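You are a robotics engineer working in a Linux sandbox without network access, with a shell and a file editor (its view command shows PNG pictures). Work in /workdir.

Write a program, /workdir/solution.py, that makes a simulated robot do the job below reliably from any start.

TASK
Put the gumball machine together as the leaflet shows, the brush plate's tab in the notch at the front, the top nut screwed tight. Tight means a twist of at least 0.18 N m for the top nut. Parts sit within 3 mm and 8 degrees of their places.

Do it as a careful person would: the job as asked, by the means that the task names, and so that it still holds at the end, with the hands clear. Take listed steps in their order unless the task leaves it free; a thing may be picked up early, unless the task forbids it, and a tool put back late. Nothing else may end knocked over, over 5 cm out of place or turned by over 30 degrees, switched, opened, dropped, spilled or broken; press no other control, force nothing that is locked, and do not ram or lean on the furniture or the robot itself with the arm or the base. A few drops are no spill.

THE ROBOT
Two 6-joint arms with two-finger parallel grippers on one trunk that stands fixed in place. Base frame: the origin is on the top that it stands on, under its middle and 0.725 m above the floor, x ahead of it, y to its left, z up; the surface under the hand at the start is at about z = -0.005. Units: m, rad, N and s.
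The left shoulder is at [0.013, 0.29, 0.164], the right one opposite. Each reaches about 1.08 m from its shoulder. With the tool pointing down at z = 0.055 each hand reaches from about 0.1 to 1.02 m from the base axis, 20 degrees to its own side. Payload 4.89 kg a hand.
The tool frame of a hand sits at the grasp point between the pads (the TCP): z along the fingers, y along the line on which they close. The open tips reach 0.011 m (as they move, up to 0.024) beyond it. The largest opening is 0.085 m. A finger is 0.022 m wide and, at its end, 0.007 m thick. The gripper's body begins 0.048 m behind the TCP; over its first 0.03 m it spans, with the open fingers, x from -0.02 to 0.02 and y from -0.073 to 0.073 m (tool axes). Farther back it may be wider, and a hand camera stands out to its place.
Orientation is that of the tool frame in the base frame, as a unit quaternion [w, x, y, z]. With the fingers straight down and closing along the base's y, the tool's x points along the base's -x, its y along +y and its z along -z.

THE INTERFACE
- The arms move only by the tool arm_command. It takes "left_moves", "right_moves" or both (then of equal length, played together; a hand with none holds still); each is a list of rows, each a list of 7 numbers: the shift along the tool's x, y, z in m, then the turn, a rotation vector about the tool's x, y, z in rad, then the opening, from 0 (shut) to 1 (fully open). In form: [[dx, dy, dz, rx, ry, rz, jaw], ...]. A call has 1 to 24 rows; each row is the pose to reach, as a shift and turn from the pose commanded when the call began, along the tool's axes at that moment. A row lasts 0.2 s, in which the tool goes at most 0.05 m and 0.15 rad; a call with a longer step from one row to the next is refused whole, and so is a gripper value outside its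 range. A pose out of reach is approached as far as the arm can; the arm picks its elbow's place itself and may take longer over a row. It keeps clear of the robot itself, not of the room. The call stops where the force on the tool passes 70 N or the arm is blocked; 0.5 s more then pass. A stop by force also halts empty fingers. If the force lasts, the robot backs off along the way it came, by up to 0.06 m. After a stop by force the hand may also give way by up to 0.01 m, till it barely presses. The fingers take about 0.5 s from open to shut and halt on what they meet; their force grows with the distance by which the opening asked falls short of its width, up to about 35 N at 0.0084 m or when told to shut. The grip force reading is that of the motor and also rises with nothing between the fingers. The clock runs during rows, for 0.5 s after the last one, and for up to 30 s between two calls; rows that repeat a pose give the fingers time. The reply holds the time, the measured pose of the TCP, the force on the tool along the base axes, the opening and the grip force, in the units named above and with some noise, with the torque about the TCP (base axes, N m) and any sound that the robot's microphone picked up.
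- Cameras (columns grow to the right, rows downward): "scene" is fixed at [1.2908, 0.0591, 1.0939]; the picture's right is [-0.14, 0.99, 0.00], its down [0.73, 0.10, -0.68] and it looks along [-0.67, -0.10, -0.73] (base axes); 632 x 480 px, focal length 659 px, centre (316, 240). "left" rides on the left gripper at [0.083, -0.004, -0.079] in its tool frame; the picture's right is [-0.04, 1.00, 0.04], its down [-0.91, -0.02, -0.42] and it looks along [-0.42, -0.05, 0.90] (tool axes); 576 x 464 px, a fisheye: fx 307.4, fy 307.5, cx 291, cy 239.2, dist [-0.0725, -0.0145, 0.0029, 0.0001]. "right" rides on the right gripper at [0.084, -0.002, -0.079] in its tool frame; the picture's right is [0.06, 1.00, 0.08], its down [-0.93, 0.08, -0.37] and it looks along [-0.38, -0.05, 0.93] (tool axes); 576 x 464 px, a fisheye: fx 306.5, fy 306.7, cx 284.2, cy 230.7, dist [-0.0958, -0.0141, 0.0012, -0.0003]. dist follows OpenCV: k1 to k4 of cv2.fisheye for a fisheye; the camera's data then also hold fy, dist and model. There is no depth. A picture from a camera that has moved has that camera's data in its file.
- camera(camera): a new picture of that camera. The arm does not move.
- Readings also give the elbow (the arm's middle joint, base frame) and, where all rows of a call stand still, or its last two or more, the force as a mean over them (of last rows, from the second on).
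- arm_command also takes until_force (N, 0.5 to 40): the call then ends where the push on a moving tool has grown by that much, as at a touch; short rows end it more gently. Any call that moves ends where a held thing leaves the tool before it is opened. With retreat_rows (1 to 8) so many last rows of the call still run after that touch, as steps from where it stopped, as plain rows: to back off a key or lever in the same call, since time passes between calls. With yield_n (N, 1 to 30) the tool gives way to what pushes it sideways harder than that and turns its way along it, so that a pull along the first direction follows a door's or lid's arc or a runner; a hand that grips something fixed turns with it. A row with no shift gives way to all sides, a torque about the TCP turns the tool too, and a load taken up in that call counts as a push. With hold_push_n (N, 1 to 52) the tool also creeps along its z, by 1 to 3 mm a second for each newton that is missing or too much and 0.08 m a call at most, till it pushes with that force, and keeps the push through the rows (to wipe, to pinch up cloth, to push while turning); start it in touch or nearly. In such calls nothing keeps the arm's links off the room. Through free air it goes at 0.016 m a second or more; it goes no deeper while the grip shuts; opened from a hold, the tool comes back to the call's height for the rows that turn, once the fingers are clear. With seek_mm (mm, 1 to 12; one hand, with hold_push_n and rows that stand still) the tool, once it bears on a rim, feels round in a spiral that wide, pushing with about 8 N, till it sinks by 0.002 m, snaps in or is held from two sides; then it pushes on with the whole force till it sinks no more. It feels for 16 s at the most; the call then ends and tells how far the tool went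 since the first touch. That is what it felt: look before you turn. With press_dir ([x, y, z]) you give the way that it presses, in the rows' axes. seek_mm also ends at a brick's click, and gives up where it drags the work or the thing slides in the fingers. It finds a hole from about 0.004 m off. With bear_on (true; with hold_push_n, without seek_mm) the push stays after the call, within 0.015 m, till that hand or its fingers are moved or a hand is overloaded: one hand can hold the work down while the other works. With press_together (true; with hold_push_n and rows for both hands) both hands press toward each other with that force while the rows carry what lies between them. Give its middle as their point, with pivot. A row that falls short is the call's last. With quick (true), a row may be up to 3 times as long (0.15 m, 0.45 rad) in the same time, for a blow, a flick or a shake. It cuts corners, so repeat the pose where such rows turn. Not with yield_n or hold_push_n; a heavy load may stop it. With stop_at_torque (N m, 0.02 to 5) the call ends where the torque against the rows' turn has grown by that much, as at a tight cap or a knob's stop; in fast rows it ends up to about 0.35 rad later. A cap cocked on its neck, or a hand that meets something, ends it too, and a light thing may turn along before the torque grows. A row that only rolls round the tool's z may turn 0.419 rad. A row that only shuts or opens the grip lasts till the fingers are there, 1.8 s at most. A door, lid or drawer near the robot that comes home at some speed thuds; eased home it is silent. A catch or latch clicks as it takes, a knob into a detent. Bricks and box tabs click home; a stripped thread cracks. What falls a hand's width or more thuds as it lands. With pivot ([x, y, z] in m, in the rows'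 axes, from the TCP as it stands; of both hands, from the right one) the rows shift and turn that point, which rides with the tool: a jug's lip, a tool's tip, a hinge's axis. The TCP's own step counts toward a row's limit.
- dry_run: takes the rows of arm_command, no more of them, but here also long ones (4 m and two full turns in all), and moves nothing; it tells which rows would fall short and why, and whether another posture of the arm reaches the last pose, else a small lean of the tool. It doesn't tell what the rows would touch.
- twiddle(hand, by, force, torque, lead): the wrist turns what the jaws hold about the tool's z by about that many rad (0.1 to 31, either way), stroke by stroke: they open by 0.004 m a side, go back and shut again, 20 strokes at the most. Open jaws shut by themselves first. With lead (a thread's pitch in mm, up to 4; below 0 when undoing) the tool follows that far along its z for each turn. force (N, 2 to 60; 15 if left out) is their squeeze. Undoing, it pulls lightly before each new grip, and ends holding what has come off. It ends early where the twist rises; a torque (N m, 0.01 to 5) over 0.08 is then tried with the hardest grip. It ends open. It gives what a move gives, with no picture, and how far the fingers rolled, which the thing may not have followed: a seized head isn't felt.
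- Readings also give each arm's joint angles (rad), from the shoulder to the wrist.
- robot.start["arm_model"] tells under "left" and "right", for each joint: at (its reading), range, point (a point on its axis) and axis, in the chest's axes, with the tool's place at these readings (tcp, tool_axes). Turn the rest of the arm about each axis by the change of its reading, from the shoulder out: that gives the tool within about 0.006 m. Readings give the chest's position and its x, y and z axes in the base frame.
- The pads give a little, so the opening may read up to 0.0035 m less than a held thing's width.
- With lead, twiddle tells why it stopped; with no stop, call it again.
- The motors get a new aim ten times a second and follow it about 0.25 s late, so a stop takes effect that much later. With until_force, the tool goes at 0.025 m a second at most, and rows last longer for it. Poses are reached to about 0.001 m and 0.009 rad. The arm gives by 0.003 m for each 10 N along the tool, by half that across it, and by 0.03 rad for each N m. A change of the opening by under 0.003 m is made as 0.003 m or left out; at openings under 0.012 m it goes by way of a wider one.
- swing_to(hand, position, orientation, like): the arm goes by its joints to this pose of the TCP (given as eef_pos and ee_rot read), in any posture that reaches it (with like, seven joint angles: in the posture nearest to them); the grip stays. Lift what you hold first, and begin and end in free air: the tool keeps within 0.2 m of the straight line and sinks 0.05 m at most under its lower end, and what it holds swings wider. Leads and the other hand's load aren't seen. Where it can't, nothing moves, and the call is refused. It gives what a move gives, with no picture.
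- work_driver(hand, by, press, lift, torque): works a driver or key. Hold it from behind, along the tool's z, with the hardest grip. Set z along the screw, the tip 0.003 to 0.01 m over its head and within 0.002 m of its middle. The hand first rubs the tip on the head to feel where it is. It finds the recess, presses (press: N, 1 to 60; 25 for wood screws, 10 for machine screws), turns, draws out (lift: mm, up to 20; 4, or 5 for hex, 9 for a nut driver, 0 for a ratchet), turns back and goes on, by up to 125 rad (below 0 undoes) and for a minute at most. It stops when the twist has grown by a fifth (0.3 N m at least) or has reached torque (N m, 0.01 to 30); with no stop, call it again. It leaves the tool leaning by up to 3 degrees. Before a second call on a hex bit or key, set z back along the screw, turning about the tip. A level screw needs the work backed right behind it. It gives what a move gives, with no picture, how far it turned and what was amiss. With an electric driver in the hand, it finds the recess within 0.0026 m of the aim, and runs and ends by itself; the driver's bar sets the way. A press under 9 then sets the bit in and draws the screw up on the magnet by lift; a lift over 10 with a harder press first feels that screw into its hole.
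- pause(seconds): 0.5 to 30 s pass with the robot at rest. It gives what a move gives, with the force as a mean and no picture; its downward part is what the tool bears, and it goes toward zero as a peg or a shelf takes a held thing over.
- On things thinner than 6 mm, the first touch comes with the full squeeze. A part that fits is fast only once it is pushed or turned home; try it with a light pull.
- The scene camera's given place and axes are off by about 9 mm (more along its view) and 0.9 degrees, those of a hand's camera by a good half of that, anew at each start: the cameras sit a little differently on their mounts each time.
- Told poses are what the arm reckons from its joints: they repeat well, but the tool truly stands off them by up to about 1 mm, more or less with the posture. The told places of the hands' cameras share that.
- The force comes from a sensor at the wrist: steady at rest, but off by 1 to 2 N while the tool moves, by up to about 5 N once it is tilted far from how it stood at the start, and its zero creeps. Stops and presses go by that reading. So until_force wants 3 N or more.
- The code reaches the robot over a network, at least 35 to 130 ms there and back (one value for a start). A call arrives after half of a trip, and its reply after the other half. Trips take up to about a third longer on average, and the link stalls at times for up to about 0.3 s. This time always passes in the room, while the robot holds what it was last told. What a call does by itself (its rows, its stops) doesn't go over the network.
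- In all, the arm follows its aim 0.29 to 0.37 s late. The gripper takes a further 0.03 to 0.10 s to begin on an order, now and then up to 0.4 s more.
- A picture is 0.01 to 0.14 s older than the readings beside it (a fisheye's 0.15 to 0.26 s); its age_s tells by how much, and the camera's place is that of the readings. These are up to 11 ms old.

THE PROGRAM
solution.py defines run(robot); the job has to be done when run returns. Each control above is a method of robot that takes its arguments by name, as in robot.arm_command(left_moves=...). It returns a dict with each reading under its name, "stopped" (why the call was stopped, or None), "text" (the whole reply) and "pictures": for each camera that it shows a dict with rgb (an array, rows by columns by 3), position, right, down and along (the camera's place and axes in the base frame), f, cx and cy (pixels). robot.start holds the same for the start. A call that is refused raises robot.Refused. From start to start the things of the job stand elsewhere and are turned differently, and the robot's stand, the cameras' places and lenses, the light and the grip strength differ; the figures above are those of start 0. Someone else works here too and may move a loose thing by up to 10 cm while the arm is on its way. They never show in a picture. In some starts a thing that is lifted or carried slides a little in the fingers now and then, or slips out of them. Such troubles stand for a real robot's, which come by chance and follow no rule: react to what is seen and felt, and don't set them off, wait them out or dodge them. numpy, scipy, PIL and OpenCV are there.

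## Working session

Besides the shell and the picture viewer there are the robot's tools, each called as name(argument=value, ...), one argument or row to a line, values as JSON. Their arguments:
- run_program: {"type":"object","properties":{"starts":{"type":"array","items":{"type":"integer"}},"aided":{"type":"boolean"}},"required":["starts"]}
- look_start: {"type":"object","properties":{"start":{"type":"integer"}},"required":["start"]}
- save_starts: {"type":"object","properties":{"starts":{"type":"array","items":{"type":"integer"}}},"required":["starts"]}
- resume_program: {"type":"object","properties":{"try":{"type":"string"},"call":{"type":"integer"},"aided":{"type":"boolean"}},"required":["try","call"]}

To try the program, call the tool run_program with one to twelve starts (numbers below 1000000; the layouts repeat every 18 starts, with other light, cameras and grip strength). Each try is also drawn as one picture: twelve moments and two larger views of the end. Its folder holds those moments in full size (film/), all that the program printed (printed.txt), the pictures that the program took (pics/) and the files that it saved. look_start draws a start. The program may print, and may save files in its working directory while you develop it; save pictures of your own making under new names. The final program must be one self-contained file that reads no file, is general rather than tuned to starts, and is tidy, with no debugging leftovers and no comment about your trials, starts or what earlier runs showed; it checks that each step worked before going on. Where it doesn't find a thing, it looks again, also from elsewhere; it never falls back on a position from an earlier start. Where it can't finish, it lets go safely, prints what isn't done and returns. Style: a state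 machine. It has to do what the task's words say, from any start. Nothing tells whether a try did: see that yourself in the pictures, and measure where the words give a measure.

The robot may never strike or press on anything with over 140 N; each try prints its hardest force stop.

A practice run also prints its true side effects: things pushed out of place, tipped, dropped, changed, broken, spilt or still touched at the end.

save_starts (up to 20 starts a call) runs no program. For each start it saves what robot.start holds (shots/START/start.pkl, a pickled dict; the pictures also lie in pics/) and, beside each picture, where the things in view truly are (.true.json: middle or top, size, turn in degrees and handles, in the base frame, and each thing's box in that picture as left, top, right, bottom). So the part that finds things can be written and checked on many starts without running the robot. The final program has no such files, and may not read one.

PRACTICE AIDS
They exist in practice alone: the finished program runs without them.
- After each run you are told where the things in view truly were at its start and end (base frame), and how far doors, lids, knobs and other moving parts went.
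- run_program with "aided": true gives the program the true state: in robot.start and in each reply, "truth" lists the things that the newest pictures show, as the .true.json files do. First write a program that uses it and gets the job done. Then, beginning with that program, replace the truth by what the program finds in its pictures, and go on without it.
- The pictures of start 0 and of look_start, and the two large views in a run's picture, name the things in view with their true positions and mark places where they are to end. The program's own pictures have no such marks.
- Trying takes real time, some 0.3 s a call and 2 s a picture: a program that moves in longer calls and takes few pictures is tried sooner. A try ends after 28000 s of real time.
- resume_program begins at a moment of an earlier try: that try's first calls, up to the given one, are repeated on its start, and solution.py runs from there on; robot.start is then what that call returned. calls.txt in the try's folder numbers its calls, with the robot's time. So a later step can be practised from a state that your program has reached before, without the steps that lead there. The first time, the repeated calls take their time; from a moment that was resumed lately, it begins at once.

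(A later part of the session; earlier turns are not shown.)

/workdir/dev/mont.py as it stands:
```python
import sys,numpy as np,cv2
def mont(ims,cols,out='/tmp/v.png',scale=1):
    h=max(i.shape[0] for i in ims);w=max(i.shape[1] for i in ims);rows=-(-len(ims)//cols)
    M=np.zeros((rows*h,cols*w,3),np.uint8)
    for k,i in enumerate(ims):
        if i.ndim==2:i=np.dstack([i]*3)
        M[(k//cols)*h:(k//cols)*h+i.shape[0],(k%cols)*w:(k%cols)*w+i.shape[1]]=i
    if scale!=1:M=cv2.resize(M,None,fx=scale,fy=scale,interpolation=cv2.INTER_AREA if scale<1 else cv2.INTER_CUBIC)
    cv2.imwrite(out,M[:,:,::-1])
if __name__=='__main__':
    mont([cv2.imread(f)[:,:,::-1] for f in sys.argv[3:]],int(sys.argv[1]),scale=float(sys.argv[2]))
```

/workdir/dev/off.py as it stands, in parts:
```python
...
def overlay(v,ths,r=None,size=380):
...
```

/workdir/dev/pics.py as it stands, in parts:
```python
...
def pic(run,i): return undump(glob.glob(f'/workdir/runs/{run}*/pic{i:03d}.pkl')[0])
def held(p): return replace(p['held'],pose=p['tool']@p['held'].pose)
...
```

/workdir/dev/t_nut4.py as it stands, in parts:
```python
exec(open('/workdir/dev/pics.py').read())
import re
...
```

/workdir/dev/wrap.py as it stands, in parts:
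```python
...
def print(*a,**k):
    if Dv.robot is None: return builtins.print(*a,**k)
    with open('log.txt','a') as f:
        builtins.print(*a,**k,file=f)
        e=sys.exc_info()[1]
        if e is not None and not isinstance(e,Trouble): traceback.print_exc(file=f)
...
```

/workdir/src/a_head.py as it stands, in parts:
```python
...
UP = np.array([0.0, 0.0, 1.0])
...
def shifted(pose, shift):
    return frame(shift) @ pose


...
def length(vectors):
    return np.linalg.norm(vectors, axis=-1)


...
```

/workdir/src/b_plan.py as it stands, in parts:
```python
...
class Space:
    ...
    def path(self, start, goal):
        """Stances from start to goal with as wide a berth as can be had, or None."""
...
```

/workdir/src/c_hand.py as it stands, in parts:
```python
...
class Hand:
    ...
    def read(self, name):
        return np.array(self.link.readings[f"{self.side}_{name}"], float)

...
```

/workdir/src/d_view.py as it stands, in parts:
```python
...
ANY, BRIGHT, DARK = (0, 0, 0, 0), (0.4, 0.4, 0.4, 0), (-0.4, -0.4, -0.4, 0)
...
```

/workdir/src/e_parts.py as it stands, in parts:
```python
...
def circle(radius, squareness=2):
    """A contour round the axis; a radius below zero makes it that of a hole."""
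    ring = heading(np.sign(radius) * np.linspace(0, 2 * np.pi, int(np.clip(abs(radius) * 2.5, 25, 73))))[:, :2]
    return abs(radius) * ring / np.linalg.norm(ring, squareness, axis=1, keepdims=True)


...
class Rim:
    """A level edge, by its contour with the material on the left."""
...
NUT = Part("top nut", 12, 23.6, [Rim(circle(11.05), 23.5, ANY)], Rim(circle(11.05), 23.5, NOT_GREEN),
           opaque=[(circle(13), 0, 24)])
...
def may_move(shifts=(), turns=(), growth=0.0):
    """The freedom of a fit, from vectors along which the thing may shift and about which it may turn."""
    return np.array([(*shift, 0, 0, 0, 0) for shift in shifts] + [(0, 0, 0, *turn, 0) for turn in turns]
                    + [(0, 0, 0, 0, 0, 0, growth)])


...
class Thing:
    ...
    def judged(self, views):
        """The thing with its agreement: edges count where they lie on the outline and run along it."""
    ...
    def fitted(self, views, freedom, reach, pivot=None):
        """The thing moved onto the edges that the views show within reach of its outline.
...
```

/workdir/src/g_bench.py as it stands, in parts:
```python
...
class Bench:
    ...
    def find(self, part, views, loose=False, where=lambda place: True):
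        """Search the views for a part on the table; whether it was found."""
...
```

```bash
cd /workdir && cat src/e_parts.py
```

```text
# ---------------------------------------------------------------------------------------------
# The parts' outlines, and their fit to pictures
#
# Sizes here are in mm, for a machine of scale 1; the true scale is found at each start. A part's
# frame lies on its axis at its foot, with z up and x toward the front (notch, tab).
# ---------------------------------------------------------------------------------------------

def circle(radius, squareness=2):
    """A contour round the axis; a radius below zero makes it that of a hole."""
    ring = heading(np.sign(radius) * np.linspace(0, 2 * np.pi, int(np.clip(abs(radius) * 2.5, 25, 73))))[:, :2]
    return abs(radius) * ring / np.linalg.norm(ring, squareness, axis=1, keepdims=True)


def polyline(*corners, step=3):
    legs = [np.linspace(first, last, int(length(np.subtract(last, first)) / step) + 2)[:-1]
            for first, last in zip(corners, corners[1:])]
    return np.concatenate(legs + [corners[-1:]])


def arc(radius, first, last):
    return radius * heading(np.linspace(first, last, int((last - first) / 4) + 2) * DEG)[:, :2]


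def at_height(contour, height):
    return np.column_stack([contour, np.full(len(contour), height)])


@dataclass
class Rim:
    """A level edge, by its contour with the material on the left."""
    contour: np.ndarray
    height: float
    shade: tuple

    def edges(self, eye):
        corners = MM * at_height(self.contour, self.height)
        along = unit(np.diff(corners, axis=0))
        return Edges((corners[1:] + corners[:-1]) / 2, along, np.cross(along, UP), self.shade)

    def support(self, normals):
        """Where planes with these normals touch the rim, if it is round."""
        radius = length(self.contour[0]) * np.sign(self.contour[1, 1])
        return MM * (radius * unit(normals * [1, 1, 0]) + self.height * UP)


@dataclass
class Lip(Rim):
    """The rim at the upper (end 1) or lower (end -1) end of a glass tube, where it borders on less glass."""
    end: int

    def edges(self, eye):
        edges = super().edges(eye)
        sight = eye - edges.points
        return edges[self.end * sight[:, 2] * np.sum(sight * edges.outward, -1) < 0]


@dataclass
class Shaft:
    """The two flanks of a cylinder on the axis."""
    radius: float
    bottom: float
    top: float
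    shade: tuple

    def edges(self, eye):
        count = int((self.top - self.bottom) * length(unit(eye - self.top * MM * UP)[:2]) / 2)
        spread = np.arccos(min(self.radius * MM / (length(eye[:2]) + 1e-9), 1))
        return joined([straight_edge(MM * (self.radius * side + self.bottom * UP),
                                     MM * (self.radius * side + self.top * UP), side, self.shade, count)
                       for side in heading(azimuth(eye) + np.array([-spread, spread]))])


@dataclass
class Gleam(Shaft):
    """The patch on a lying chrome cylinder that mirrors the room and not the table; top is its free end."""
    spread: float

    def edges(self, eye):
        sides = -heading(azimuth(-eye) / 2 + np.linspace(-1, 1, int(self.radius * self.spread)) * self.spread)
        ends, around = MM * (self.radius * sides + np.outer((self.bottom, self.top), UP)[:, None]), np.cross(UP, sides)
        return joined([Edges(ends[1], around, np.sign(self.top - self.bottom) * UP, self.shade),
                       straight_edge(*ends[:, 0], -around[0], self.shade, 6),
                       straight_edge(*ends[:, -1], around[-1], self.shade, 6)])


@dataclass
class Hull:
    """The silhouette of a convex body, by its corners."""
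    corners: np.ndarray
    shade: tuple
    step: float = 5

    def edges(self, eye):
        corners = MM * self.corners
        axes = np.linalg.svd((corners.mean(0) - eye)[None])[2]
        rays = (corners - eye) @ axes.T
        order = cv2.convexHull(np.float32(rays[:, 1:] / rays[:, :1]), returnPoints=False)[:, 0]
        sides = corners[np.roll(order, -1)] - corners[order]
        ends = np.cumsum(length(sides))
        way = np.arange(0, ends[-1], self.step * MM)
        side = np.searchsorted(ends, way)
        along = unit(sides[side])
        points = (corners[order] + sides)[side] - (ends[side] - way)[:, None] * along
        outward = np.cross(along, unit(points - eye))
        return Edges(points, along, outward * np.sign(outward @ (eye - corners.mean(0)))[:, None], self.shade)


@dataclass
class Ball:
    """A sphere on the axis, of which only a belt is there."""
    radius: float
    middle: float
    belt: float
    shade: tuple

    def edges(self, eye):
        centre, radius = self.middle * MM * UP, self.radius * MM
        toward, share = unit(eye - centre), min(radius / length(eye - centre), 1)
        ring = heading(all_round(120))[:, :2] @ np.linalg.svd(toward[None])[2][1:]
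        outward = share * toward + np.sqrt(1 - share ** 2) * ring
        edges = Edges(centre + radius * outward, np.cross(toward, ring), outward, self.shade)
        return edges[np.abs(outward[:, 2]) * self.radius < self.belt / 2]

    def support(self, normals):
        return MM * (self.middle * UP + self.radius * normals)


@dataclass(eq=False)
class Part:
    """A part's looks.

    mark is the round feature by which it is found; column (radius, top) hides the features behind it;
    it looks the same every period degrees (0: it is round); opaque lists prisms that can't be seen
    through; details are features that show only from close by. A part that has fallen over has looks
    of its own: its axis then leans by tip degrees, its middle is at the height lying, and its mark
    tells its place only within play. One that stands on its hub, or hangs on something, may droop to
    any side by so many degrees.
    """
    name: str
    radius: float
    height: float
    features: list
    mark: object
    column: tuple = (0, 0)
    period: int = 0
    opaque: list = ()
    details: list = ()
    tip: float = 0.0
    lying: float = 0.0
    play: float = 0.0
    droop: float = 0.0

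    @property
    def middle_height(self):
        return self.lying or self.height / 2

    def edges(self, eye):
        close = length(eye - self.height * MM * UP) < 0.21
        edges = joined([feature.edges(eye) for feature in [*self.features, *self.details * int(close)]])
        (radius, top), sight = np.array(self.column) * MM, eye - edges.points
        nearest = -np.sum(edges.points[:, :2] * sight[:, :2], -1) / (length(sight[:, :2]) ** 2 + 1e-12)
        share = np.minimum(nearest, (top - edges.points[:, 2]) / np.maximum(sight[:, 2], 1e-6))
        behind = (share > 0) & (length((edges.points + share[:, None] * sight)[:, :2]) < radius)
        return edges[~behind | (length(edges.points[:, :2]) < radius + 0.5 * MM)]


def drum(radius, bottom, top, shade, step):
    return Hull(np.concatenate([at_height(circle(radius), height) for height in (bottom, top)]), shade, step)


def marked(name, radius, height, features, **more):
    return Part(name, radius, height, features, features[0], **more)


def wheel_face(height):
    holes = [circle(-10.6) + 26.3 * out[:2] for out in heading(all_round(3))]
    return [Rim(contour, height, WHITE) for contour in [circle(41.3), *holes]]


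def plate_face(height):
    tab = polyline((41.5, -4.5), (45.2, -4.5), (45.2, 4.5), (41.5, 4.5), step=1.5)
    sides = polyline((10.6, 39.8), (-2.5, 13.5), step=2), polyline((-2.5, -13.5), (10.6, -39.8), step=2)
    return [Rim(contour, height, ANY) for contour in [arc(41.2, -73, -8), arc(41.2, 8, 73), tab, *sides]]


WHEEL = marked("candy wheel", 41.3, 27.2, [*wheel_face(11.3), Rim(circle(-3.3), 27.2, BRIGHT)], period=120,
               opaque=[(circle(43)[::3], 0, 12)])
PLATE = Part("brush plate", 45.3, 16.9,
             [Rim(circle(-8.25), 16.9, BRIGHT), Rim(circle(12), 16.9, ANY), *plate_face(1.8)],
             Rim(circle(41.2), 1.8, NOT_GREEN), column=(12.2, 16.9), period=360,
             opaque=[(np.concatenate([arc(47, -78, 78)[::3], circle(14)[::3]]), 0, 4), (circle(13.5), 0, 17)])
SLEEVE = marked("rod sleeve", 14.3, 80, [
    Rim(circle(14.3), 3.4, YELLOW), Shaft(7.15, 15, 80, YELLOW), Rim(circle(7.15), 80, YELLOW),
    Rim(circle(-3.15), 80, BRIGHT)], column=(7.5, 80), opaque=[(circle(16), 0, 4), (circle(8.5), 0, 80)])
GASKET = marked("gasket", 54.4, 7.4, [Rim(circle(54.4), 6.6, BLUE), Rim(circle(-46.2), 6.6, BLUE)],
                opaque=[(np.concatenate([circle(56)[at:at + 7:3], circle(45)[at:at + 7:3]]), 0, 7.4)
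                        for at in range(0, 72, 6)])
GLOBE = Part("globe", 67, 115, [Ball(63.9, 57.6, 84, DARK_LINE)], Ball(66.7, 57.6, 84, SHADOW),
             details=[Rim(circle(-46.5), 115, NOT_GREEN), Rim(circle(49.8), 115, NOT_GREEN),
                      Rim(circle(47.5), 6.5, DARK_LINE)])
LID = marked("lid", 52.7, 31, [Rim(circle(52.7), 9, RED), Rim(circle(-3.2), 31, BRIGHT)],
             opaque=[(circle(54.5)[::3], 4, 10)])
NUT = Part("top nut", 12, 23.6, [Rim(circle(11.05), 23.5, ANY)], Rim(circle(11.05), 23.5, NOT_GREEN),
           opaque=[(circle(13), 0, 24)])
BODY = np.concatenate([at_height(circle(65.6, 3.8), 1), at_height(circle(65.6, 3.8), 8),
                       at_height(circle(58.3, 4.1), 68.3)])
BASE = Part("base", 82, 227, [Rim(circle(43.95), 93.3, PALE_LINE), Shaft(2.8, 150, 227, ANY),
                              Rim(circle(2.45), 226.5, ANY), Hull(BODY, RED)], Rim(circle(42.3), 93.3, RED), period=90)

LYING_GLOBE = Part("globe", 76, 115,
                   GLOBE.features + [Lip(circle(49.5), 57.6 + 57.1 * end, GLASS, end) for end in (1, -1)],
                   Ball(66.7, 66.7, 84, SHADOW), period=180, tip=90, lying=66.7)
LYING_SLEEVE = Part("rod sleeve", 43, 80, [drum(7.15, 3.4, 80, YELLOW, 4), drum(14.3, 0, 3.4, YELLOW, 2)],
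                    Ball(7.15, 10.8, 14, YELLOW), period=360, tip=95.3, lying=10.8, play=33)
LYING_NUT = Part("top nut", 17, 23.6, [Gleam(11.5, 11, 23.6, NOT_GREEN, 1.2), Gleam(7.4, 11, 0, NOT_GREEN, 0.75)],
                 Ball(10, 12, 20, NOT_GREEN), period=360, tip=90, lying=12)
LEANING_NUT = replace(LYING_NUT, tip=70, lying=11.2)
UPTURNED_NUT = Part("top nut", 12, 23.6, [Rim(circle(7.4), 0, ANY), Rim(circle(-3), 0, BRIGHT)],
                    Rim(circle(11.3), 12.6, NOT_GREEN), tip=180, lying=11.8)
UPTURNED_WHEEL = Part("candy wheel", 41.3, 27.2, [*wheel_face(0), Rim(circle(-3.3), 0, BRIGHT)],
                      Rim(circle(40.5), 25, WHITE), period=120, tip=180, lying=14.5, droop=24)
UPTURNED_PLATE = Part("brush plate", 45.3, 16.9,
                      [Rim(circle(-8.25), 0, BRIGHT), Rim(arc(12, 115, 245), 0, ANY), *plate_face(0.5)],
                      Rim(circle(40), 7, NOT_GREEN), period=360, tip=158, lying=12.7, play=6)
UPTURNED_LID = Part("lid", 52.7, 31, [Rim(circle(52.7), 6, RED)], Rim(circle(52.7), 25, RED), tip=180)
HANGING_GASKET = replace(GASKET, droop=90)
FALLEN = {WHEEL: [UPTURNED_WHEEL], PLATE: [UPTURNED_PLATE], SLEEVE: [LYING_SLEEVE], GASKET: [HANGING_GASKET],
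          GLOBE: [LYING_GLOBE], LID: [UPTURNED_LID], NUT: [LYING_NUT, LEANING_NUT, UPTURNED_NUT]}


def may_move(shifts=(), turns=(), growth=0.0):
    """The freedom of a fit, from vectors along which the thing may shift and about which it may turn."""
    return np.array([(*shift, 0, 0, 0, 0) for shift in shifts] + [(0, 0, 0, *turn, 0) for turn in turns]
                    + [(0, 0, 0, 0, 0, 0, growth)])


def on_the_level(part, rise=0.0, growth=0.0):
    """The freedom of a part that rests on something level."""
    rocks = part is LYING_GLOBE or part.droop > 0
    return may_move(np.diag([0.01, 0.01, rise]), 0.2 * np.diag([rocks, rocks, bool(part.period)]), growth)


@dataclass
class Thing:
    """A part somewhere. seen tells how many of its outlines were in sight, agreement their share on edges."""
    part: Part
    pose: np.ndarray
    scale: float
    seen: float = 0.0
    agreement: float = 0.0

    @property
    def position(self):
        return self.pose[:3, 3]

    @property
    def sized(self):
        return self.pose @ np.diag([self.scale] * 3 + [1])

    @property
    def middle(self):
        return self.point(self.part.height / 2)

    def point(self, height):
        return apply(self.sized, height * MM * UP)

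    def balls(self):
        """Balls (x, y, z, radius) that cover it."""
        radius, half = self.part.radius, self.part.height / 2
        size = max(min(radius, half), 15)
        centres = (max(half, size) * UP + max(radius - size, 0) * heading(all_round(8))
                   + max(half - size, 0) * np.outer(np.linspace(-1, 1, 8), UP))
        return at_height(apply(self.sized, MM * centres), 1.2 * size * self.scale * MM)

    def post(self):
        """An upright cylinder (x, y, radius, top) that covers it."""
        x, y, z = self.middle
        return x, y, self.part.radius * self.scale * MM, z + self.part.middle_height * self.scale * MM

    def solids(self):
        """Corners of convex bodies that cover what can't be seen through."""
        return [apply(self.sized, MM * np.concatenate([at_height(contour, height) for height in heights]))
                for contour, *heights in self.part.opaque]

    def outline(self, view):
        """The edges that a view can show of it, with their pixels and normals, and their share of all."""
        edges = self.part.edges(apply(inverse(self.pose), view.eye) / self.scale)
        pixels, normals = edges.seen(view, self.sized)
        clear = sample(view.clear, pixels, cv2.INTER_NEAREST) > 0
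        return edges[clear], pixels[clear], normals[clear], clear.mean()

    def promise(self, views, reach):
        """How much of an edge its outline finds when it is shifted within reach."""
        total = 0.0
        for view in views:
            edges, pixels, normals, share = self.outline(view)
            if share > 0.3:
                pixels += best_shift(view, pixels, normals, edges.shades, self.in_pixels(view, reach))
                total += np.sqrt(np.clip(edge_strength(view, pixels, normals, edges.shades), 0, 40)).mean()
        return total

    def evidence(self, view):
        """Its promise beyond chance, weighed by how much of it is in sight: hidden edges prove nothing."""
        return (self.promise([view], 0.001) - 2) * self.outline(view)[3]

    def in_pixels(self, view, size):
        return np.ceil(size * view.lens.focal[0] / length(view.eye - self.middle))

    def judged(self, views):
        """The thing with its agreement: edges count where they lie on the outline and run along it."""
        seen = agreed = 0.0
        for view in views:
            edges, pixels, normals, share = self.outline(view)
            if share > 0.3:
                found, strength = nearest_edges(view, pixels, normals, edges.shades, 1.5)
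                across = np.abs(edge_strength(view, found, normals @ QUARTER_TURN, edges.shades))
                seen += share
                agreed += share * np.mean(np.clip((strength - 1.5 * across - 1) / 3, 0, 1))
        return replace(self, seen=seen, agreement=agreed / (seen + 1e-9))

    def fitted(self, views, freedom, reach, pivot=None):
        """The thing moved onto the edges that the views show within reach of its outline.

        Each row of freedom is a way in which it may move, and about how far: a shift (3 numbers),
        a turn about the pivot (3) and a growth (1).
        """
        pivot = frame(self.middle if pivot is None else pivot)
        freedom = freedom[length(freedom) > 0]
        free = unit(freedom)

        def moved(values):
            change = values @ free
            return replace(self, pose=pivot @ small_pose(change) @ inverse(pivot) @ self.pose,
                           scale=self.scale + change[6])

        def misses(values):
            sized = moved(values).sized
            return np.concatenate([np.sum((view.pixels(apply(sized, points)) - found) * normals, -1)
                                   for view, points, found, normals in matches] + [[]])

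        values = np.zeros(len(free))
        for leap, step, tolerance in ((reach, 3, 2.0), (0, 3, 1.0), (0, 2, 0.6), (0, 2, 0.4)):
            thing, matches = moved(values), []
            for view in views:
                edges, pixels, normals, share = thing.outline(view)
                if share > 0.3:
                    if leap:
                        pixels += best_shift(view, pixels, normals, edges.shades, thing.in_pixels(view, leap))
                    found, strength = nearest_edges(view, pixels, normals, edges.shades, step)
                    matches.append((view, *(array[strength > 2] for array in (edges.points, found, normals))))
            values = least_squares(misses, values, length(freedom), tolerance, 2)
        return moved(values).judged(views)


def likeliest(guesses, views, reach):
    return max(guesses, key=lambda guess: guess.promise(views, reach))
```

```bash
cd /workdir && grep -n "does not show in the fingers" runs/*/log.txt runs/*/printed.txt | grep nut | head -20; cat dev/off.py | head -60; ls dev
```

```text
runs/044_start154/log.txt:209:LOWER: the top nut does not show in the fingers
runs/063_start303/log.txt:199:AIM: the top nut does not show in the fingers
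runs/080_start704/log.txt:181:GRASP: the top nut does not show in the fingers
runs/062_start303/printed.txt:1:AIM: the top nut does not show in the fingers
import pickle,sys,glob,time,os;sys.path.insert(0,'/workdir/dev')
from mont import *
for f in sorted(glob.glob('/workdir/src/*.py')): exec(compile(open(f).read(),f,'exec'))
np.set_printoptions(precision=4,suppress=True,linewidth=170)
def toolpose(p,h=None):
    r=p['readings'];h=h or p['cam'];return frame(r[h+'_eef_pos'],Rotation.from_quat(np.roll(r[h+'_ee_rot'],-1)).as_matrix())
def load(run,verbose=True):
    D=pickle.load(open(glob.glob(f'/workdir/runs/{run}*/log.pkl')[0],'rb'))
    D['lens']={c:Lens(p) for c,p in D['start']['pictures'].items() if c!='scene'}
    D['V']=[View(p,D['lens'][p['cam']]) if p['cam']!='scene' else None for p in D['log']]
    for cam in('left','right'):
        I=[i for i,p in enumerate(D['log']) if p['cam']==cam and p['tag'] in('start','around')];V=[D['V'][i] for i in I]
        for v in V: v.clear[cv2.blur(v.rgb.max(2),(5,5))<35]=0
        n=calibrate_aim(V);m=calibrate_place(V,inverse(toolpose(D['log'][I[0]]))@V[0].told,D['log'][I[1]]['readings'][cam+'_width'])
        c=V[0].lens.correction
        if verbose: print(cam,n,m,c[:3,3]*1e3,rotation_vector(c[:3,:3])/DEG)
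    return D
from cam0 import plane
def side(D,i,c,ur,vr,res,g=5,gam=.8):
    v=D['V'][i];c=np.array(c,float);a=azimuth(v.eye-c)
    print(i,'elev %.0f dist %.3f'%(np.degrees(np.arcsin(unit(v.eye-c)[2])),length(v.eye-c)))
    return plane(D['log'][i],c,heading(a+np.pi/2),UP,ur,vr,res,gam,g,v.pixels)
def top(D,i,c,a,r,res,g=5,gam=.8):
    return plane(D['log'][i],c,heading(np.array(a)),heading(np.array(a+np.pi/2)),(-r,r),(-r,r),res,gam,g,D['V'][i].pixels)
def crop(v,c,r,K):
    u=v.pixels(np.array(c));return cv2.resize(cv2.getRectSubPix(v.rgb,(2*r,2*r),tuple(map(float,np.rint(u)+.5))),None,fx=K,fy=K,interpolation=cv2.INTER_CUBIC)
def cached(run):
    """load with calibration cached"""
    d=glob.glob(f'/workdir/runs/{run}*/log.pkl')[0];f=d.replace('log.pkl','cal.pkl')
    if not os.path.exists(f):
        D=load(run);pickle.dump({c:l.correction for c,l in D['lens'].items()},open(f,'wb'));return D
    D=pickle.load(open(d,'rb'));D['lens']={c:Lens(p) for c,p in D['start']['pictures'].items() if c!='scene'}
    for c,m in pickle.load(open(f,'rb')).items():
        if c!='scene': D['lens'][c].correction=m
    D['V']=[View(p,D['lens'][p['cam']]) if p['cam']!='scene' else None for p in D['log']];return D
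AROUND=[os.path.basename(d) for d in sorted(glob.glob('/workdir/runs/009_*')+glob.glob('/workdir/runs/010_*'))]
import json,re
TRUTH=json.load(open('/workdir/dev/truth.json'))
def truth(run): return TRUTH[str(int(re.search(r'start(\d+)',glob.glob(f'/workdir/runs/{run}*')[0])[1])%18)]
def true_scale(run): return truth(run)['globe']['size'][0]/.134
def plot(x,Y,title='',step=2,w=300,h=200):
    im=np.full((h,w,3),255,np.uint8);Y=np.reshape(Y,(len(x),-1));lo,hi=Y.min(),Y.max();X=lambda x_:(x_-x[0])/(x[-1]-x[0])*(w-10)+5
    for t in np.arange(np.ceil(x[0]/step)*step,x[-1],step): cv2.line(im,(int(X(t)),14),(int(X(t)),h-12),(215,215,215));cv2.putText(im,'%g'%t,(int(X(t))-7,h-2),0,.33,(0,0,0))
    for j in range(Y.shape[1]): cv2.polylines(im,[np.c_[X(x),h-14-(Y[:,j]-lo)/(hi-lo+1e-9)*(h-30)].astype(np.int32)],False,[(255,0,0),(0,160,0),(0,0,255),(0,0,0)][j%4],1,cv2.LINE_AA)
    cv2.putText(im,f'{title} [{lo:.0f},{hi:.0f}]',(4,11),0,.4,(0,0,0));return im
NAMES={'candy wheel':WHEEL,'brush plate':PLATE,'rod sleeve':SLEEVE,'gasket':GASKET,'globe':GLOBE,'gumball machine lid':LID,'top nut':NUT,'gumball machine base':BASE}
def true_thing(run,name):
    t=truth(run)[name];k=true_scale(run);a=(t['yaw']-90)*DEG;c=np.array(t['centre'])-{'brush plate':.0165,'gumball machine base':.0063}.get(name,0)*k*heading(np.array(a));c[2]=t['foot_top_z'][0]
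    return Thing(NAMES[name],upright(c,a),k)
class FakeLink: pass
def masked(run):
    D=cached(run);R=FakeLink();R.start=D['start'];B=Bench(R)
    for h in B.hands: h.lens=D['lens'][h.side]
    for i,p in enumerate(D['log']):
        B.link.readings=p['readings']
        if p['cam']!='scene': D['V'][i]=B.view(B.hands[p['cam']=='right'],p)
    for c in('left','right'): calibrate_colour([v for p,v in zip(D['log'],D['V']) if p['cam']==c and p['tag'] in('start','around')])
    D['HV']=[v for p,v in zip(D['log'],D['V']) if p['cam']!='scene' and p['tag'] in('start','around')];D['B']=B;return D
def overlay(v,ths,r=None,size=380):
    ths=ths if isinstance(ths,list) else [ths];P=np.concatenate([t.outline(v)[1] for t in ths]);c=np.rint((P.min(0)+P.max(0))/2) if len(P) else np.array([288,232]);r=r or (int(np.ptp(P,axis=0).max()/2+8) if len(P) else 200);K=size/(2*r)
brief.sh
build.sh
cam0.py
cl.sh
dims.py
ed.py
fall.sh
harness.py
heights.py
leant.py
mini.py
mktruth.py
mont.py
off.py
p_fall.py
p_flip.py
p_flip2.py
p_lean.py
p_mast.py
p_over.py
p_sh.py
p_watch.py
pics.py
probe_around.py
seg.sh
short.sh
t_all.py
t_drift.py
t_find.py
t_gask.py
t_globe.py
t_globe0.py
t_globe2.py
t_hold.py
t_holds.py
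t_insp.py
t_leaf.py
t_mast.py
t_none.py
t_nut.py
t_nut2.py
t_nut3.py
t_nut4.py
t_plan.py
t_plate2.py
t_press.py
t_relay.py
t_right.py
t_route.py
t_up.py
touch.py
truth.json
unused.py
wrap.py
```

```bash
cd /workdir && cat src/d_view.py | sed -n 95,215p; tail -12 dev/off.py; cat dev/mont.py
```

```text
    @cached_property
    def red(self):
        return np.uint8(self.smooth[..., 0] > 1.5 * self.smooth[..., 1] + 5)

    def unblocked(self):
        """Which pixels have a free sight."""
        centres = apply(inverse(self.pose), self.balls[:, :3])
        limits = np.sqrt(np.maximum(1 - (self.balls[:, 3] / length(centres)) ** 2, 0))
        clear = np.all(self.lens.all_rays[2::4, 2::4] @ unit(centres).T < limits, -1)
        clear = cv2.resize(np.uint8(clear), self.rgb.shape[1::-1]) * (self.lens.all_rays[..., 2] > np.cos(1.07))
        for corners in self.solids:
            between = np.linspace(corners[:, None], corners[None], 4).reshape(-1, 3)
            cv2.fillConvexPoly(clear, cv2.convexHull(np.int32(np.rint(self.pixels(between)))), 0)
        return clear

    def without(self, solids):
        """The same view, but blind for what these solids cover."""
        view = copy.copy(self)
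        view.solids = self.solids + list(solids)
        view.clear = view.unblocked()
        return view


def least_squares(residuals, guess, spread, tolerance, rounds=4):
    """Gauss-Newton with Cauchy weights; spread tells how far from zero each unknown may lie."""
    values = np.array(guess, float)
    for _ in range(rounds):
        errors = residuals(values)
        slopes = np.column_stack([(residuals(values + step) - errors) / 1e-6
                                  for step in 1e-6 * np.eye(len(values))])
        weighted = slopes.T / (tolerance ** 2 + errors ** 2)
        values -= np.linalg.solve(weighted @ slopes + np.diag(spread ** -2.0),
                                  weighted @ errors + values / spread ** 2)
    return values


def small_pose(values):
    return frame(values[:3], rotation(values[3:6]))


# A shade weighs red, green and blue. At an edge it falls outward; with ANY, each change counts.
# With a fourth number of 1, a thin line of that shade is meant instead of an edge.
ANY, BRIGHT, DARK = (0, 0, 0, 0), (0.4, 0.4, 0.4, 0), (-0.4, -0.4, -0.4, 0)
RED, BLUE, YELLOW, WHITE = (0.3, -0.45, 0.15, 0), (-0.3, -0.15, 0.45, 0), (0.5, 0, -0.5, 0), (0.4, 0, 0.4, 0)
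SHADOW, NOT_GREEN, GLASS = (0, -1.5, 0, 0), (1, -1.8, 1, 0), (1.6, -2.4, 1.8, 0)
DARK_LINE, PALE_LINE = (0, -1.5, 0, 1), (0, 0.5, 0.5, 1)


@dataclass
class Edges:
    """Samples of an outline: points, directions along it and out of the thing, and shades."""
    points: np.ndarray
    along: np.ndarray
    outward: np.ndarray
    shades: np.ndarray

    def __post_init__(self):
        for name, values in vars(self).items():
            setattr(self, name, np.broadcast_to(values, (len(self.points), np.shape(values)[-1])))

    def __add__(self, other):
        return Edges(*map(np.concatenate, zip(vars(self).values(), vars(other).values())))

    def __getitem__(self, chosen):
        return Edges(*(values[chosen] for values in vars(self).values()))

    def seen(self, view, pose):
        """Their pixels, and their outward normals in the picture, with the thing at that pose."""
        pixels, ahead, outside = view.pixels(apply(pose, [
            self.points, self.points + 0.1 * MM * self.along, self.points + 0.1 * MM * self.outward]))
        normals = unit(ahead - pixels) @ QUARTER_TURN
        return pixels, normals * np.sign(np.sum(normals * (outside - pixels), -1, keepdims=True))


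def joined(edges):
    return sum(edges[1:], edges[0])


def straight_edge(first, last, outward, shade, count):
    return Edges(np.linspace(first, last, count + 2)[1:-1], unit(np.subtract(last, first)), outward, shade)


def edge_strength(view, pixels, normals, shades):
    """How much the picture looks like these edges or lines at these pixels."""
    def colours(offset):
        return sample(view.smooth, pixels + offset * normals)

    change = colours(-0.75) - colours(0.75)
    if shades[..., 3].any():
        change = np.where(shades[..., 3:], colours(0) - (colours(-2) + colours(2)) / 2, change)
    weights = shades[..., :3]
    strength = np.where(weights.any(-1), np.sum(change * weights, -1), 0.7 * length(change))
    return strength * sample(view.clear, pixels, cv2.INTER_NEAREST)


def nearest_edges(view, pixels, normals, shades, reach):
    """The places of the edges within reach along the normals, and their strengths (0: none)."""
    steps = np.arange(-reach, reach + 0.1, 0.5)
    spots = pixels[:, None] + steps[:, None] * normals[:, None]
    strength = edge_strength(view, spots, normals[:, None], shades[:, None])
    before, middle, after = strength[:, :-2], strength[:, 1:-1], strength[:, 2:]
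    peaks = np.where((middle >= before) & (middle > after) & (before > 0) & (after > 0), middle, 0)
    best = np.arange(len(pixels)), np.argmax(peaks / (1 + (steps[1:-1] / reach) ** 2), 1)
    fine = 0.25 * (before - after)[best] / np.minimum((before - 2 * middle + after)[best], -1e-6)
    return spots[:, 1:-1][best] + np.clip(fine, -0.5, 0.5)[:, None] * normals, peaks[best]


def best_shift(view, pixels, normals, shades, reach):
    """The shift of a whole outline, within reach, that lays it on the most edges."""
    best, step = np.zeros(2), 1.5 if reach > 8 else 1.0
    for span in (np.arange(-reach, reach + 0.1, step), np.arange(-1, 1.1, 0.5)):
        shifts = best + np.stack(np.meshgrid(span, span), -1).reshape(-1, 2)
        strength = edge_strength(view, pixels + shifts[:, None], normals, shades)
        best = shifts[np.argmax(np.sqrt(np.clip(strength, 0, 40)).sum(1))]
    return best


def calibrate_colour(views):
    """Learn the tone in which a camera shows the table, and how much greener that is than plain things."""
    lens = views[0].lens
    tones = np.concatenate([view.tones[(lens.all_rays @ view.pose[2, :3] < -0.5) & (view.clear > 0)]
        if p['cam']!='scene': D['V'][i]=B.view(B.hands[p['cam']=='right'],p)
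    for c in('left','right'): calibrate_colour([v for p,v in zip(D['log'],D['V']) if p['cam']==c and p['tag'] in('start','around')])
    D['HV']=[v for p,v in zip(D['log'],D['V']) if p['cam']!='scene' and p['tag'] in('start','around')];D['B']=B;return D
def overlay(v,ths,r=None,size=380):
    ths=ths if isinstance(ths,list) else [ths];P=np.concatenate([t.outline(v)[1] for t in ths]);c=np.rint((P.min(0)+P.max(0))/2) if len(P) else np.array([288,232]);r=r or (int(np.ptp(P,axis=0).max()/2+8) if len(P) else 200);K=size/(2*r)
    im=cv2.resize(cv2.getRectSubPix(v.rgb,(2*r,2*r),tuple(map(float,c+.5))),(size,size),interpolation=cv2.INTER_CUBIC)
    for t in ths:
        e,px,nr,_=t.outline(v)
        if not len(px): continue
        fo,st=nearest_edges(v,px,nr,e.shades,1.5)
        for p,s in zip(px,st): cv2.circle(im,tuple(np.rint(((p-c-.5+r)*K-.5)*8).astype(int).tolist()),8,(0,255,255) if s>3 else (255,0,255),-1,cv2.LINE_AA,3)
    return im
import sys,numpy as np,cv2
def mont(ims,cols,out='/tmp/v.png',scale=1):
    h=max(i.shape[0] for i in ims);w=max(i.shape[1] for i in ims);rows=-(-len(ims)//cols)
    M=np.zeros((rows*h,cols*w,3),np.uint8)
    for k,i in enumerate(ims):
        if i.ndim==2:i=np.dstack([i]*3)
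        M[(k//cols)*h:(k//cols)*h+i.shape[0],(k%cols)*w:(k%cols)*w+i.shape[1]]=i
    if scale!=1:M=cv2.resize(M,None,fx=scale,fy=scale,interpolation=cv2.INTER_AREA if scale<1 else cv2.INTER_CUBIC)
    cv2.imwrite(out,M[:,:,::-1])
if __name__=='__main__':
    mont([cv2.imread(f)[:,:,::-1] for f in sys.argv[3:]],int(sys.argv[1]),scale=float(sys.argv[2]))
```

```bash
cd /workdir && for d in runs/0[5-8]*; do [ -f $d/log.txt ] && awk -v d=${d##*/} '/\] 6 GRASP/{f=1} f&&/(hold|SLID) pic/{printf "%s:%s:%s ", d, $3, $5}' $d/log.txt; done | tr ' ' '\n' | awk -F: '{a[$1]=a[$1] " " $2 "=" $3} END{for(k in a) print k, a[k]}' | sort | head -80; df -h /workdir | tail -1
```

```text
063_start302  118=0.69 119=0.59 122=0.59 123=0.68
063_start303  97=0.76 98=0.82 102=0.79 103=0.79 104=0.70 113=0.86 114=0.76 117=0.62 118=0.67
063_start310  93=0.51 94=0.58 98=0.89 99=0.86 102=0.80 103=0.67
063_start313  106=0.57 107=0.75 110=0.70 111=0.75
064_start401  92=0.86 93=0.90 96=0.89 97=0.90 98=0.80 101=0.78 102=0.91
064_start402  111=0.88 112=0.61 115=0.61 116=0.70
064_start403  87=0.55 88=0.83 91=0.61 92=0.63 93=0.56 96=0.58 97=0.58 98=0.63 107=0.73 108=0.68 116=0.75 117=0.74 120=0.71 121=0.95
064_start405  95=0.47 96=0.56 99=0.57 100=0.65
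064_start407  98=0.53 99=0.84 103=0.68 104=0.68 107=0.67 108=0.63
064_start408  93=0.70 94=0.72 98=0.84 99=0.67 102=0.71 103=0.71
064_start409  93=0.72 94=0.60 97=0.44 98=0.49
064_start410  88=0.85 89=0.84 92=0.80 93=0.79
064_start411  101=0.90 102=0.86 106=0.43 107=0.66 116=0.75 117=0.91 120=0.80 121=0.80
064_start412  88=0.77 89=0.76 92=0.81 93=0.71
066_start500  97=0.86 98=0.90 99=0.86 100=0.77
066_start501  111=0.80 112=0.80 119=0.75 120=0.36 121=0.51 122=0.50
066_start502  104=0.90 105=0.73 106=0.71 107=0.74
066_start503  102=0.81 103=0.75 104=0.82 105=0.76
066_start504  94=0.95 95=0.95 102=0.75 103=0.79 104=0.84 105=0.92 109=0.82 110=0.62 111=0.74
066_start505  97=0.91 98=0.57 99=0.53 100=0.62
066_start506  108=0.66 109=0.60 110=0.68 111=0.74
066_start507  111=0.81 112=0.65 113=0.67 114=0.69
066_start509  97=0.44 98=0.60 99=0.60 100=0.67
066_start510  106=0.74 107=0.62 108=0.63 109=0.49
066_start511  107=0.50 108=0.65 109=0.65 110=0.55
076_start612  106=0.66 107=0.73 114=0.55 115=0.59 116=0.60 117=0.55
076_start613  119=0.00 125=0.83 136=0.76 137=0.85 138=0.81 139=0.75
076_start615  104=0.81 105=0.80 106=0.85 107=0.76
076_start620  141=0.46 147=0.85 159=0.60 160=0.68 161=0.69 162=0.63
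076_start621  97=0.67 98=0.75 99=0.73 100=0.71
076_start638  97=0.49 98=0.68 99=0.80 100=0.65
078_start620  108=0.50 109=0.66 110=0.74 111=0.56
078_start638  119=0.51 120=0.57 121=0.61 122=0.72
078_start656  97=0.54 98=0.68 99=0.64 100=0.73
080_start692  97=0.43 98=0.57 99=0.40 100=0.46
080_start697  97=0.85 98=0.85 99=0.80 100=0.80
080_start698  123=0.74 124=0.79 135=0.53 136=0.42 137=0.58 138=0.61
080_start699  107=0.72 108=0.79 115=0.71 116=0.50 117=0.47 118=0.63
080_start700  115=1.00 116=0.55 117=0.49 118=0.48
080_start701  102=0.60 103=0.53 104=0.53 105=0.55
080_start702  106=0.44 107=0.62 114=0.70 115=0.69 116=0.63 117=0.57
080_start703  103=0.86 104=0.64 105=0.59 106=0.66
080_start704  93=0.63 94=0.45 103=0.60
080_start705  104=0.80 105=0.81 106=0.75 107=0.75
080_start706  98=0.61 99=0.72 106=0.92 107=0.59 108=0.37 109=0.72
/dev/vda        252G   22G   60G  27% /
```

```bash
cd /workdir && rm -f /tmp/v.png && cat > dev/t_nut5.py <<'E'
exec(open('/workdir/dev/pics.py').read())
L=[('080_start704',95),('080_start706',108),('080_start692',99),('066_start501',120),('063_start303',105),('080_start698',136),('076_start613',119),('080_start697',98)]
ims=[]
for r,i in L:
    p=pic(r,i)
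    if not p['held']: print(r,i,'no held');continue
    t=held(p);t=replace(t,part=NUT);print(r,i,p['state'],t.judged([p['view']]).agreement)
    ims.append(overlay(p['view'],t,r=55,size=330))
mont(ims,4)
E
python dev/t_nut5.py
```

```text
080_start704 95 no held
080_start706 108 AIM 0.4285714280408163
080_start692 99 AIM 0.4499999994150001
066_start501 120 AIM 0.39999999948000003
063_start303 105 no held
080_start698 136 AIM 0.3256489002640293
076_start613 119 SET_DOWN 0.1428571426802721
080_start697 98 AIM 0.6828938475314273
```

View /tmp/v.png

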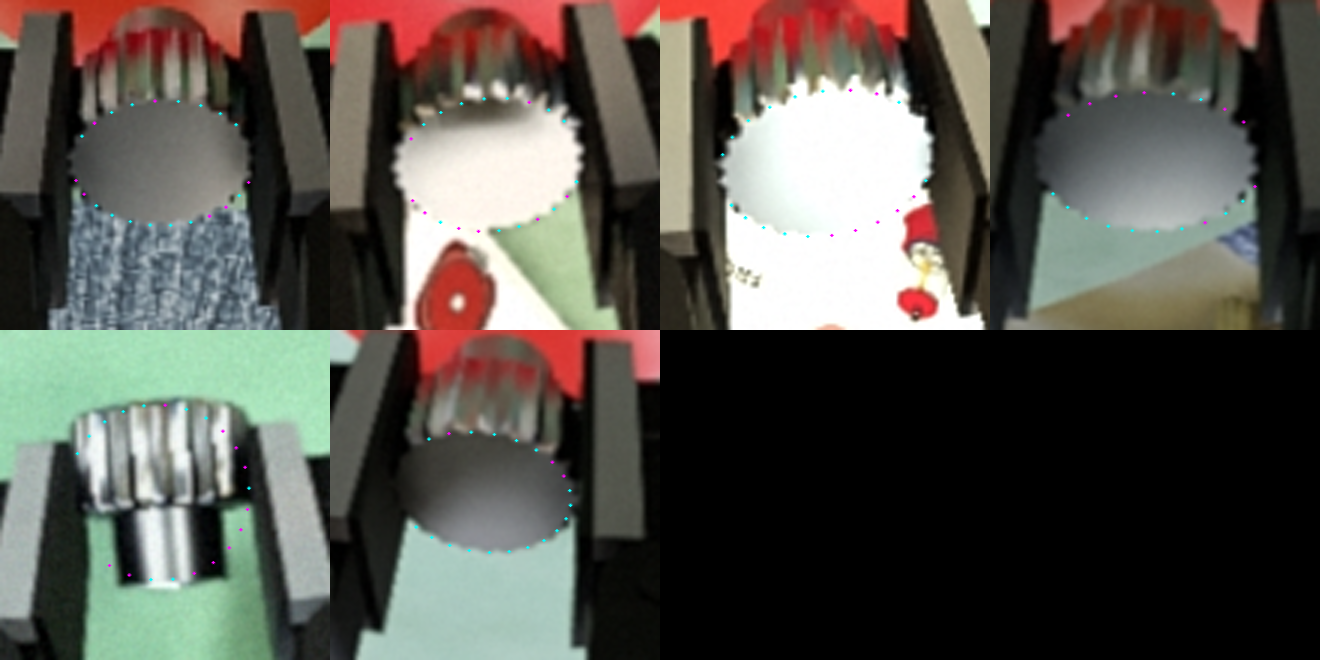

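```bash
cd /workdir && cat > dev/t_nut5.py <<'E'
exec(open('/workdir/dev/pics.py').read())
import re as _re
rows=[]
dense=replace(NUT,features=[Rim(circle(30)*11.05/30,23.5,ANY)])
for d in sorted(glob.glob('/workdir/runs/0[6-8]*')):
    if not os.path.exists(d+'/log.txt'): continue
    t=open(d+'/log.txt').read();k=t.find('] 6 GRASP')
    if k<0: continue
    for m in _re.finditer(r'(?:hold|SLID) pic (\d+) agree (\S+).*\n(.*)',t[k:]):
        i=int(m[1]);r=os.path.basename(d)
        try: p=pic(r,i)
        except Exception as e: continue
        if not p['held']: continue
        v=p['view'];th=held(p);ac=p['tool'][:3,1];fr=may_move([0.0003*ac,0.001*np.cross(ac,UP)])
        if th.part is not NUT: continue
        a=[replace(th,part=q).fitted([v],fr,0.001) for q in (NUT,dense)]
        off=[replace(th,part=q,pose=shifted(th.pose,s*np.cross(ac,UP))).fitted([v],fr,0.001).agreement for q in (NUT,dense) for s in (0.006,-0.006)]
        rows.append((r,i,a[0].agreement,a[1].agreement,length(a[0].position-a[1].position)*1e3,max(off[:2]),max(off[2:]),'ALARM' if 'does not show' in m[3] else ''))
A=np.array([r[2:7] for r in rows]);print(len(rows));print(np.percentile(A,[0,1,5,25,50,75,95,100],axis=0).round(2))
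for r in sorted(rows,key=lambda r:r[2])[:8]: print(r[0],r[1],np.round(r[2:7],2),r[7])
E
python dev/t_nut5.py
```

```text
228
[[0.07 0.07 0.   0.02 0.03]
 [0.2  0.26 0.01 0.03 0.04]
 [0.37 0.45 0.03 0.06 0.07]
 [0.57 0.58 0.08 0.12 0.12]
 [0.67 0.67 0.13 0.17 0.17]
 [0.78 0.74 0.23 0.23 0.25]
 [0.9  0.87 0.52 0.37 0.35]
 [1.   0.97 1.92 0.64 0.63]]
078_start656 98 [0.07 0.07 1.92 0.59 0.53] 
080_start698 123 [0.16 0.16 0.23 0.64 0.34] 
064_start403 117 [0.2  0.65 0.51 0.15 0.13] 
076_start620 141 [0.21 0.31 0.34 0.25 0.27] 
076_start620 147 [0.23 0.33 1.59 0.43 0.49] 
076_start613 119 [0.28 0.23 0.22 0.13 0.13] 
080_start704 93 [0.31 0.54 0.29 0.13 0.11] ALARM
063_start303 103 [0.32 0.38 0.58 0.12 0.12] ALARM
```

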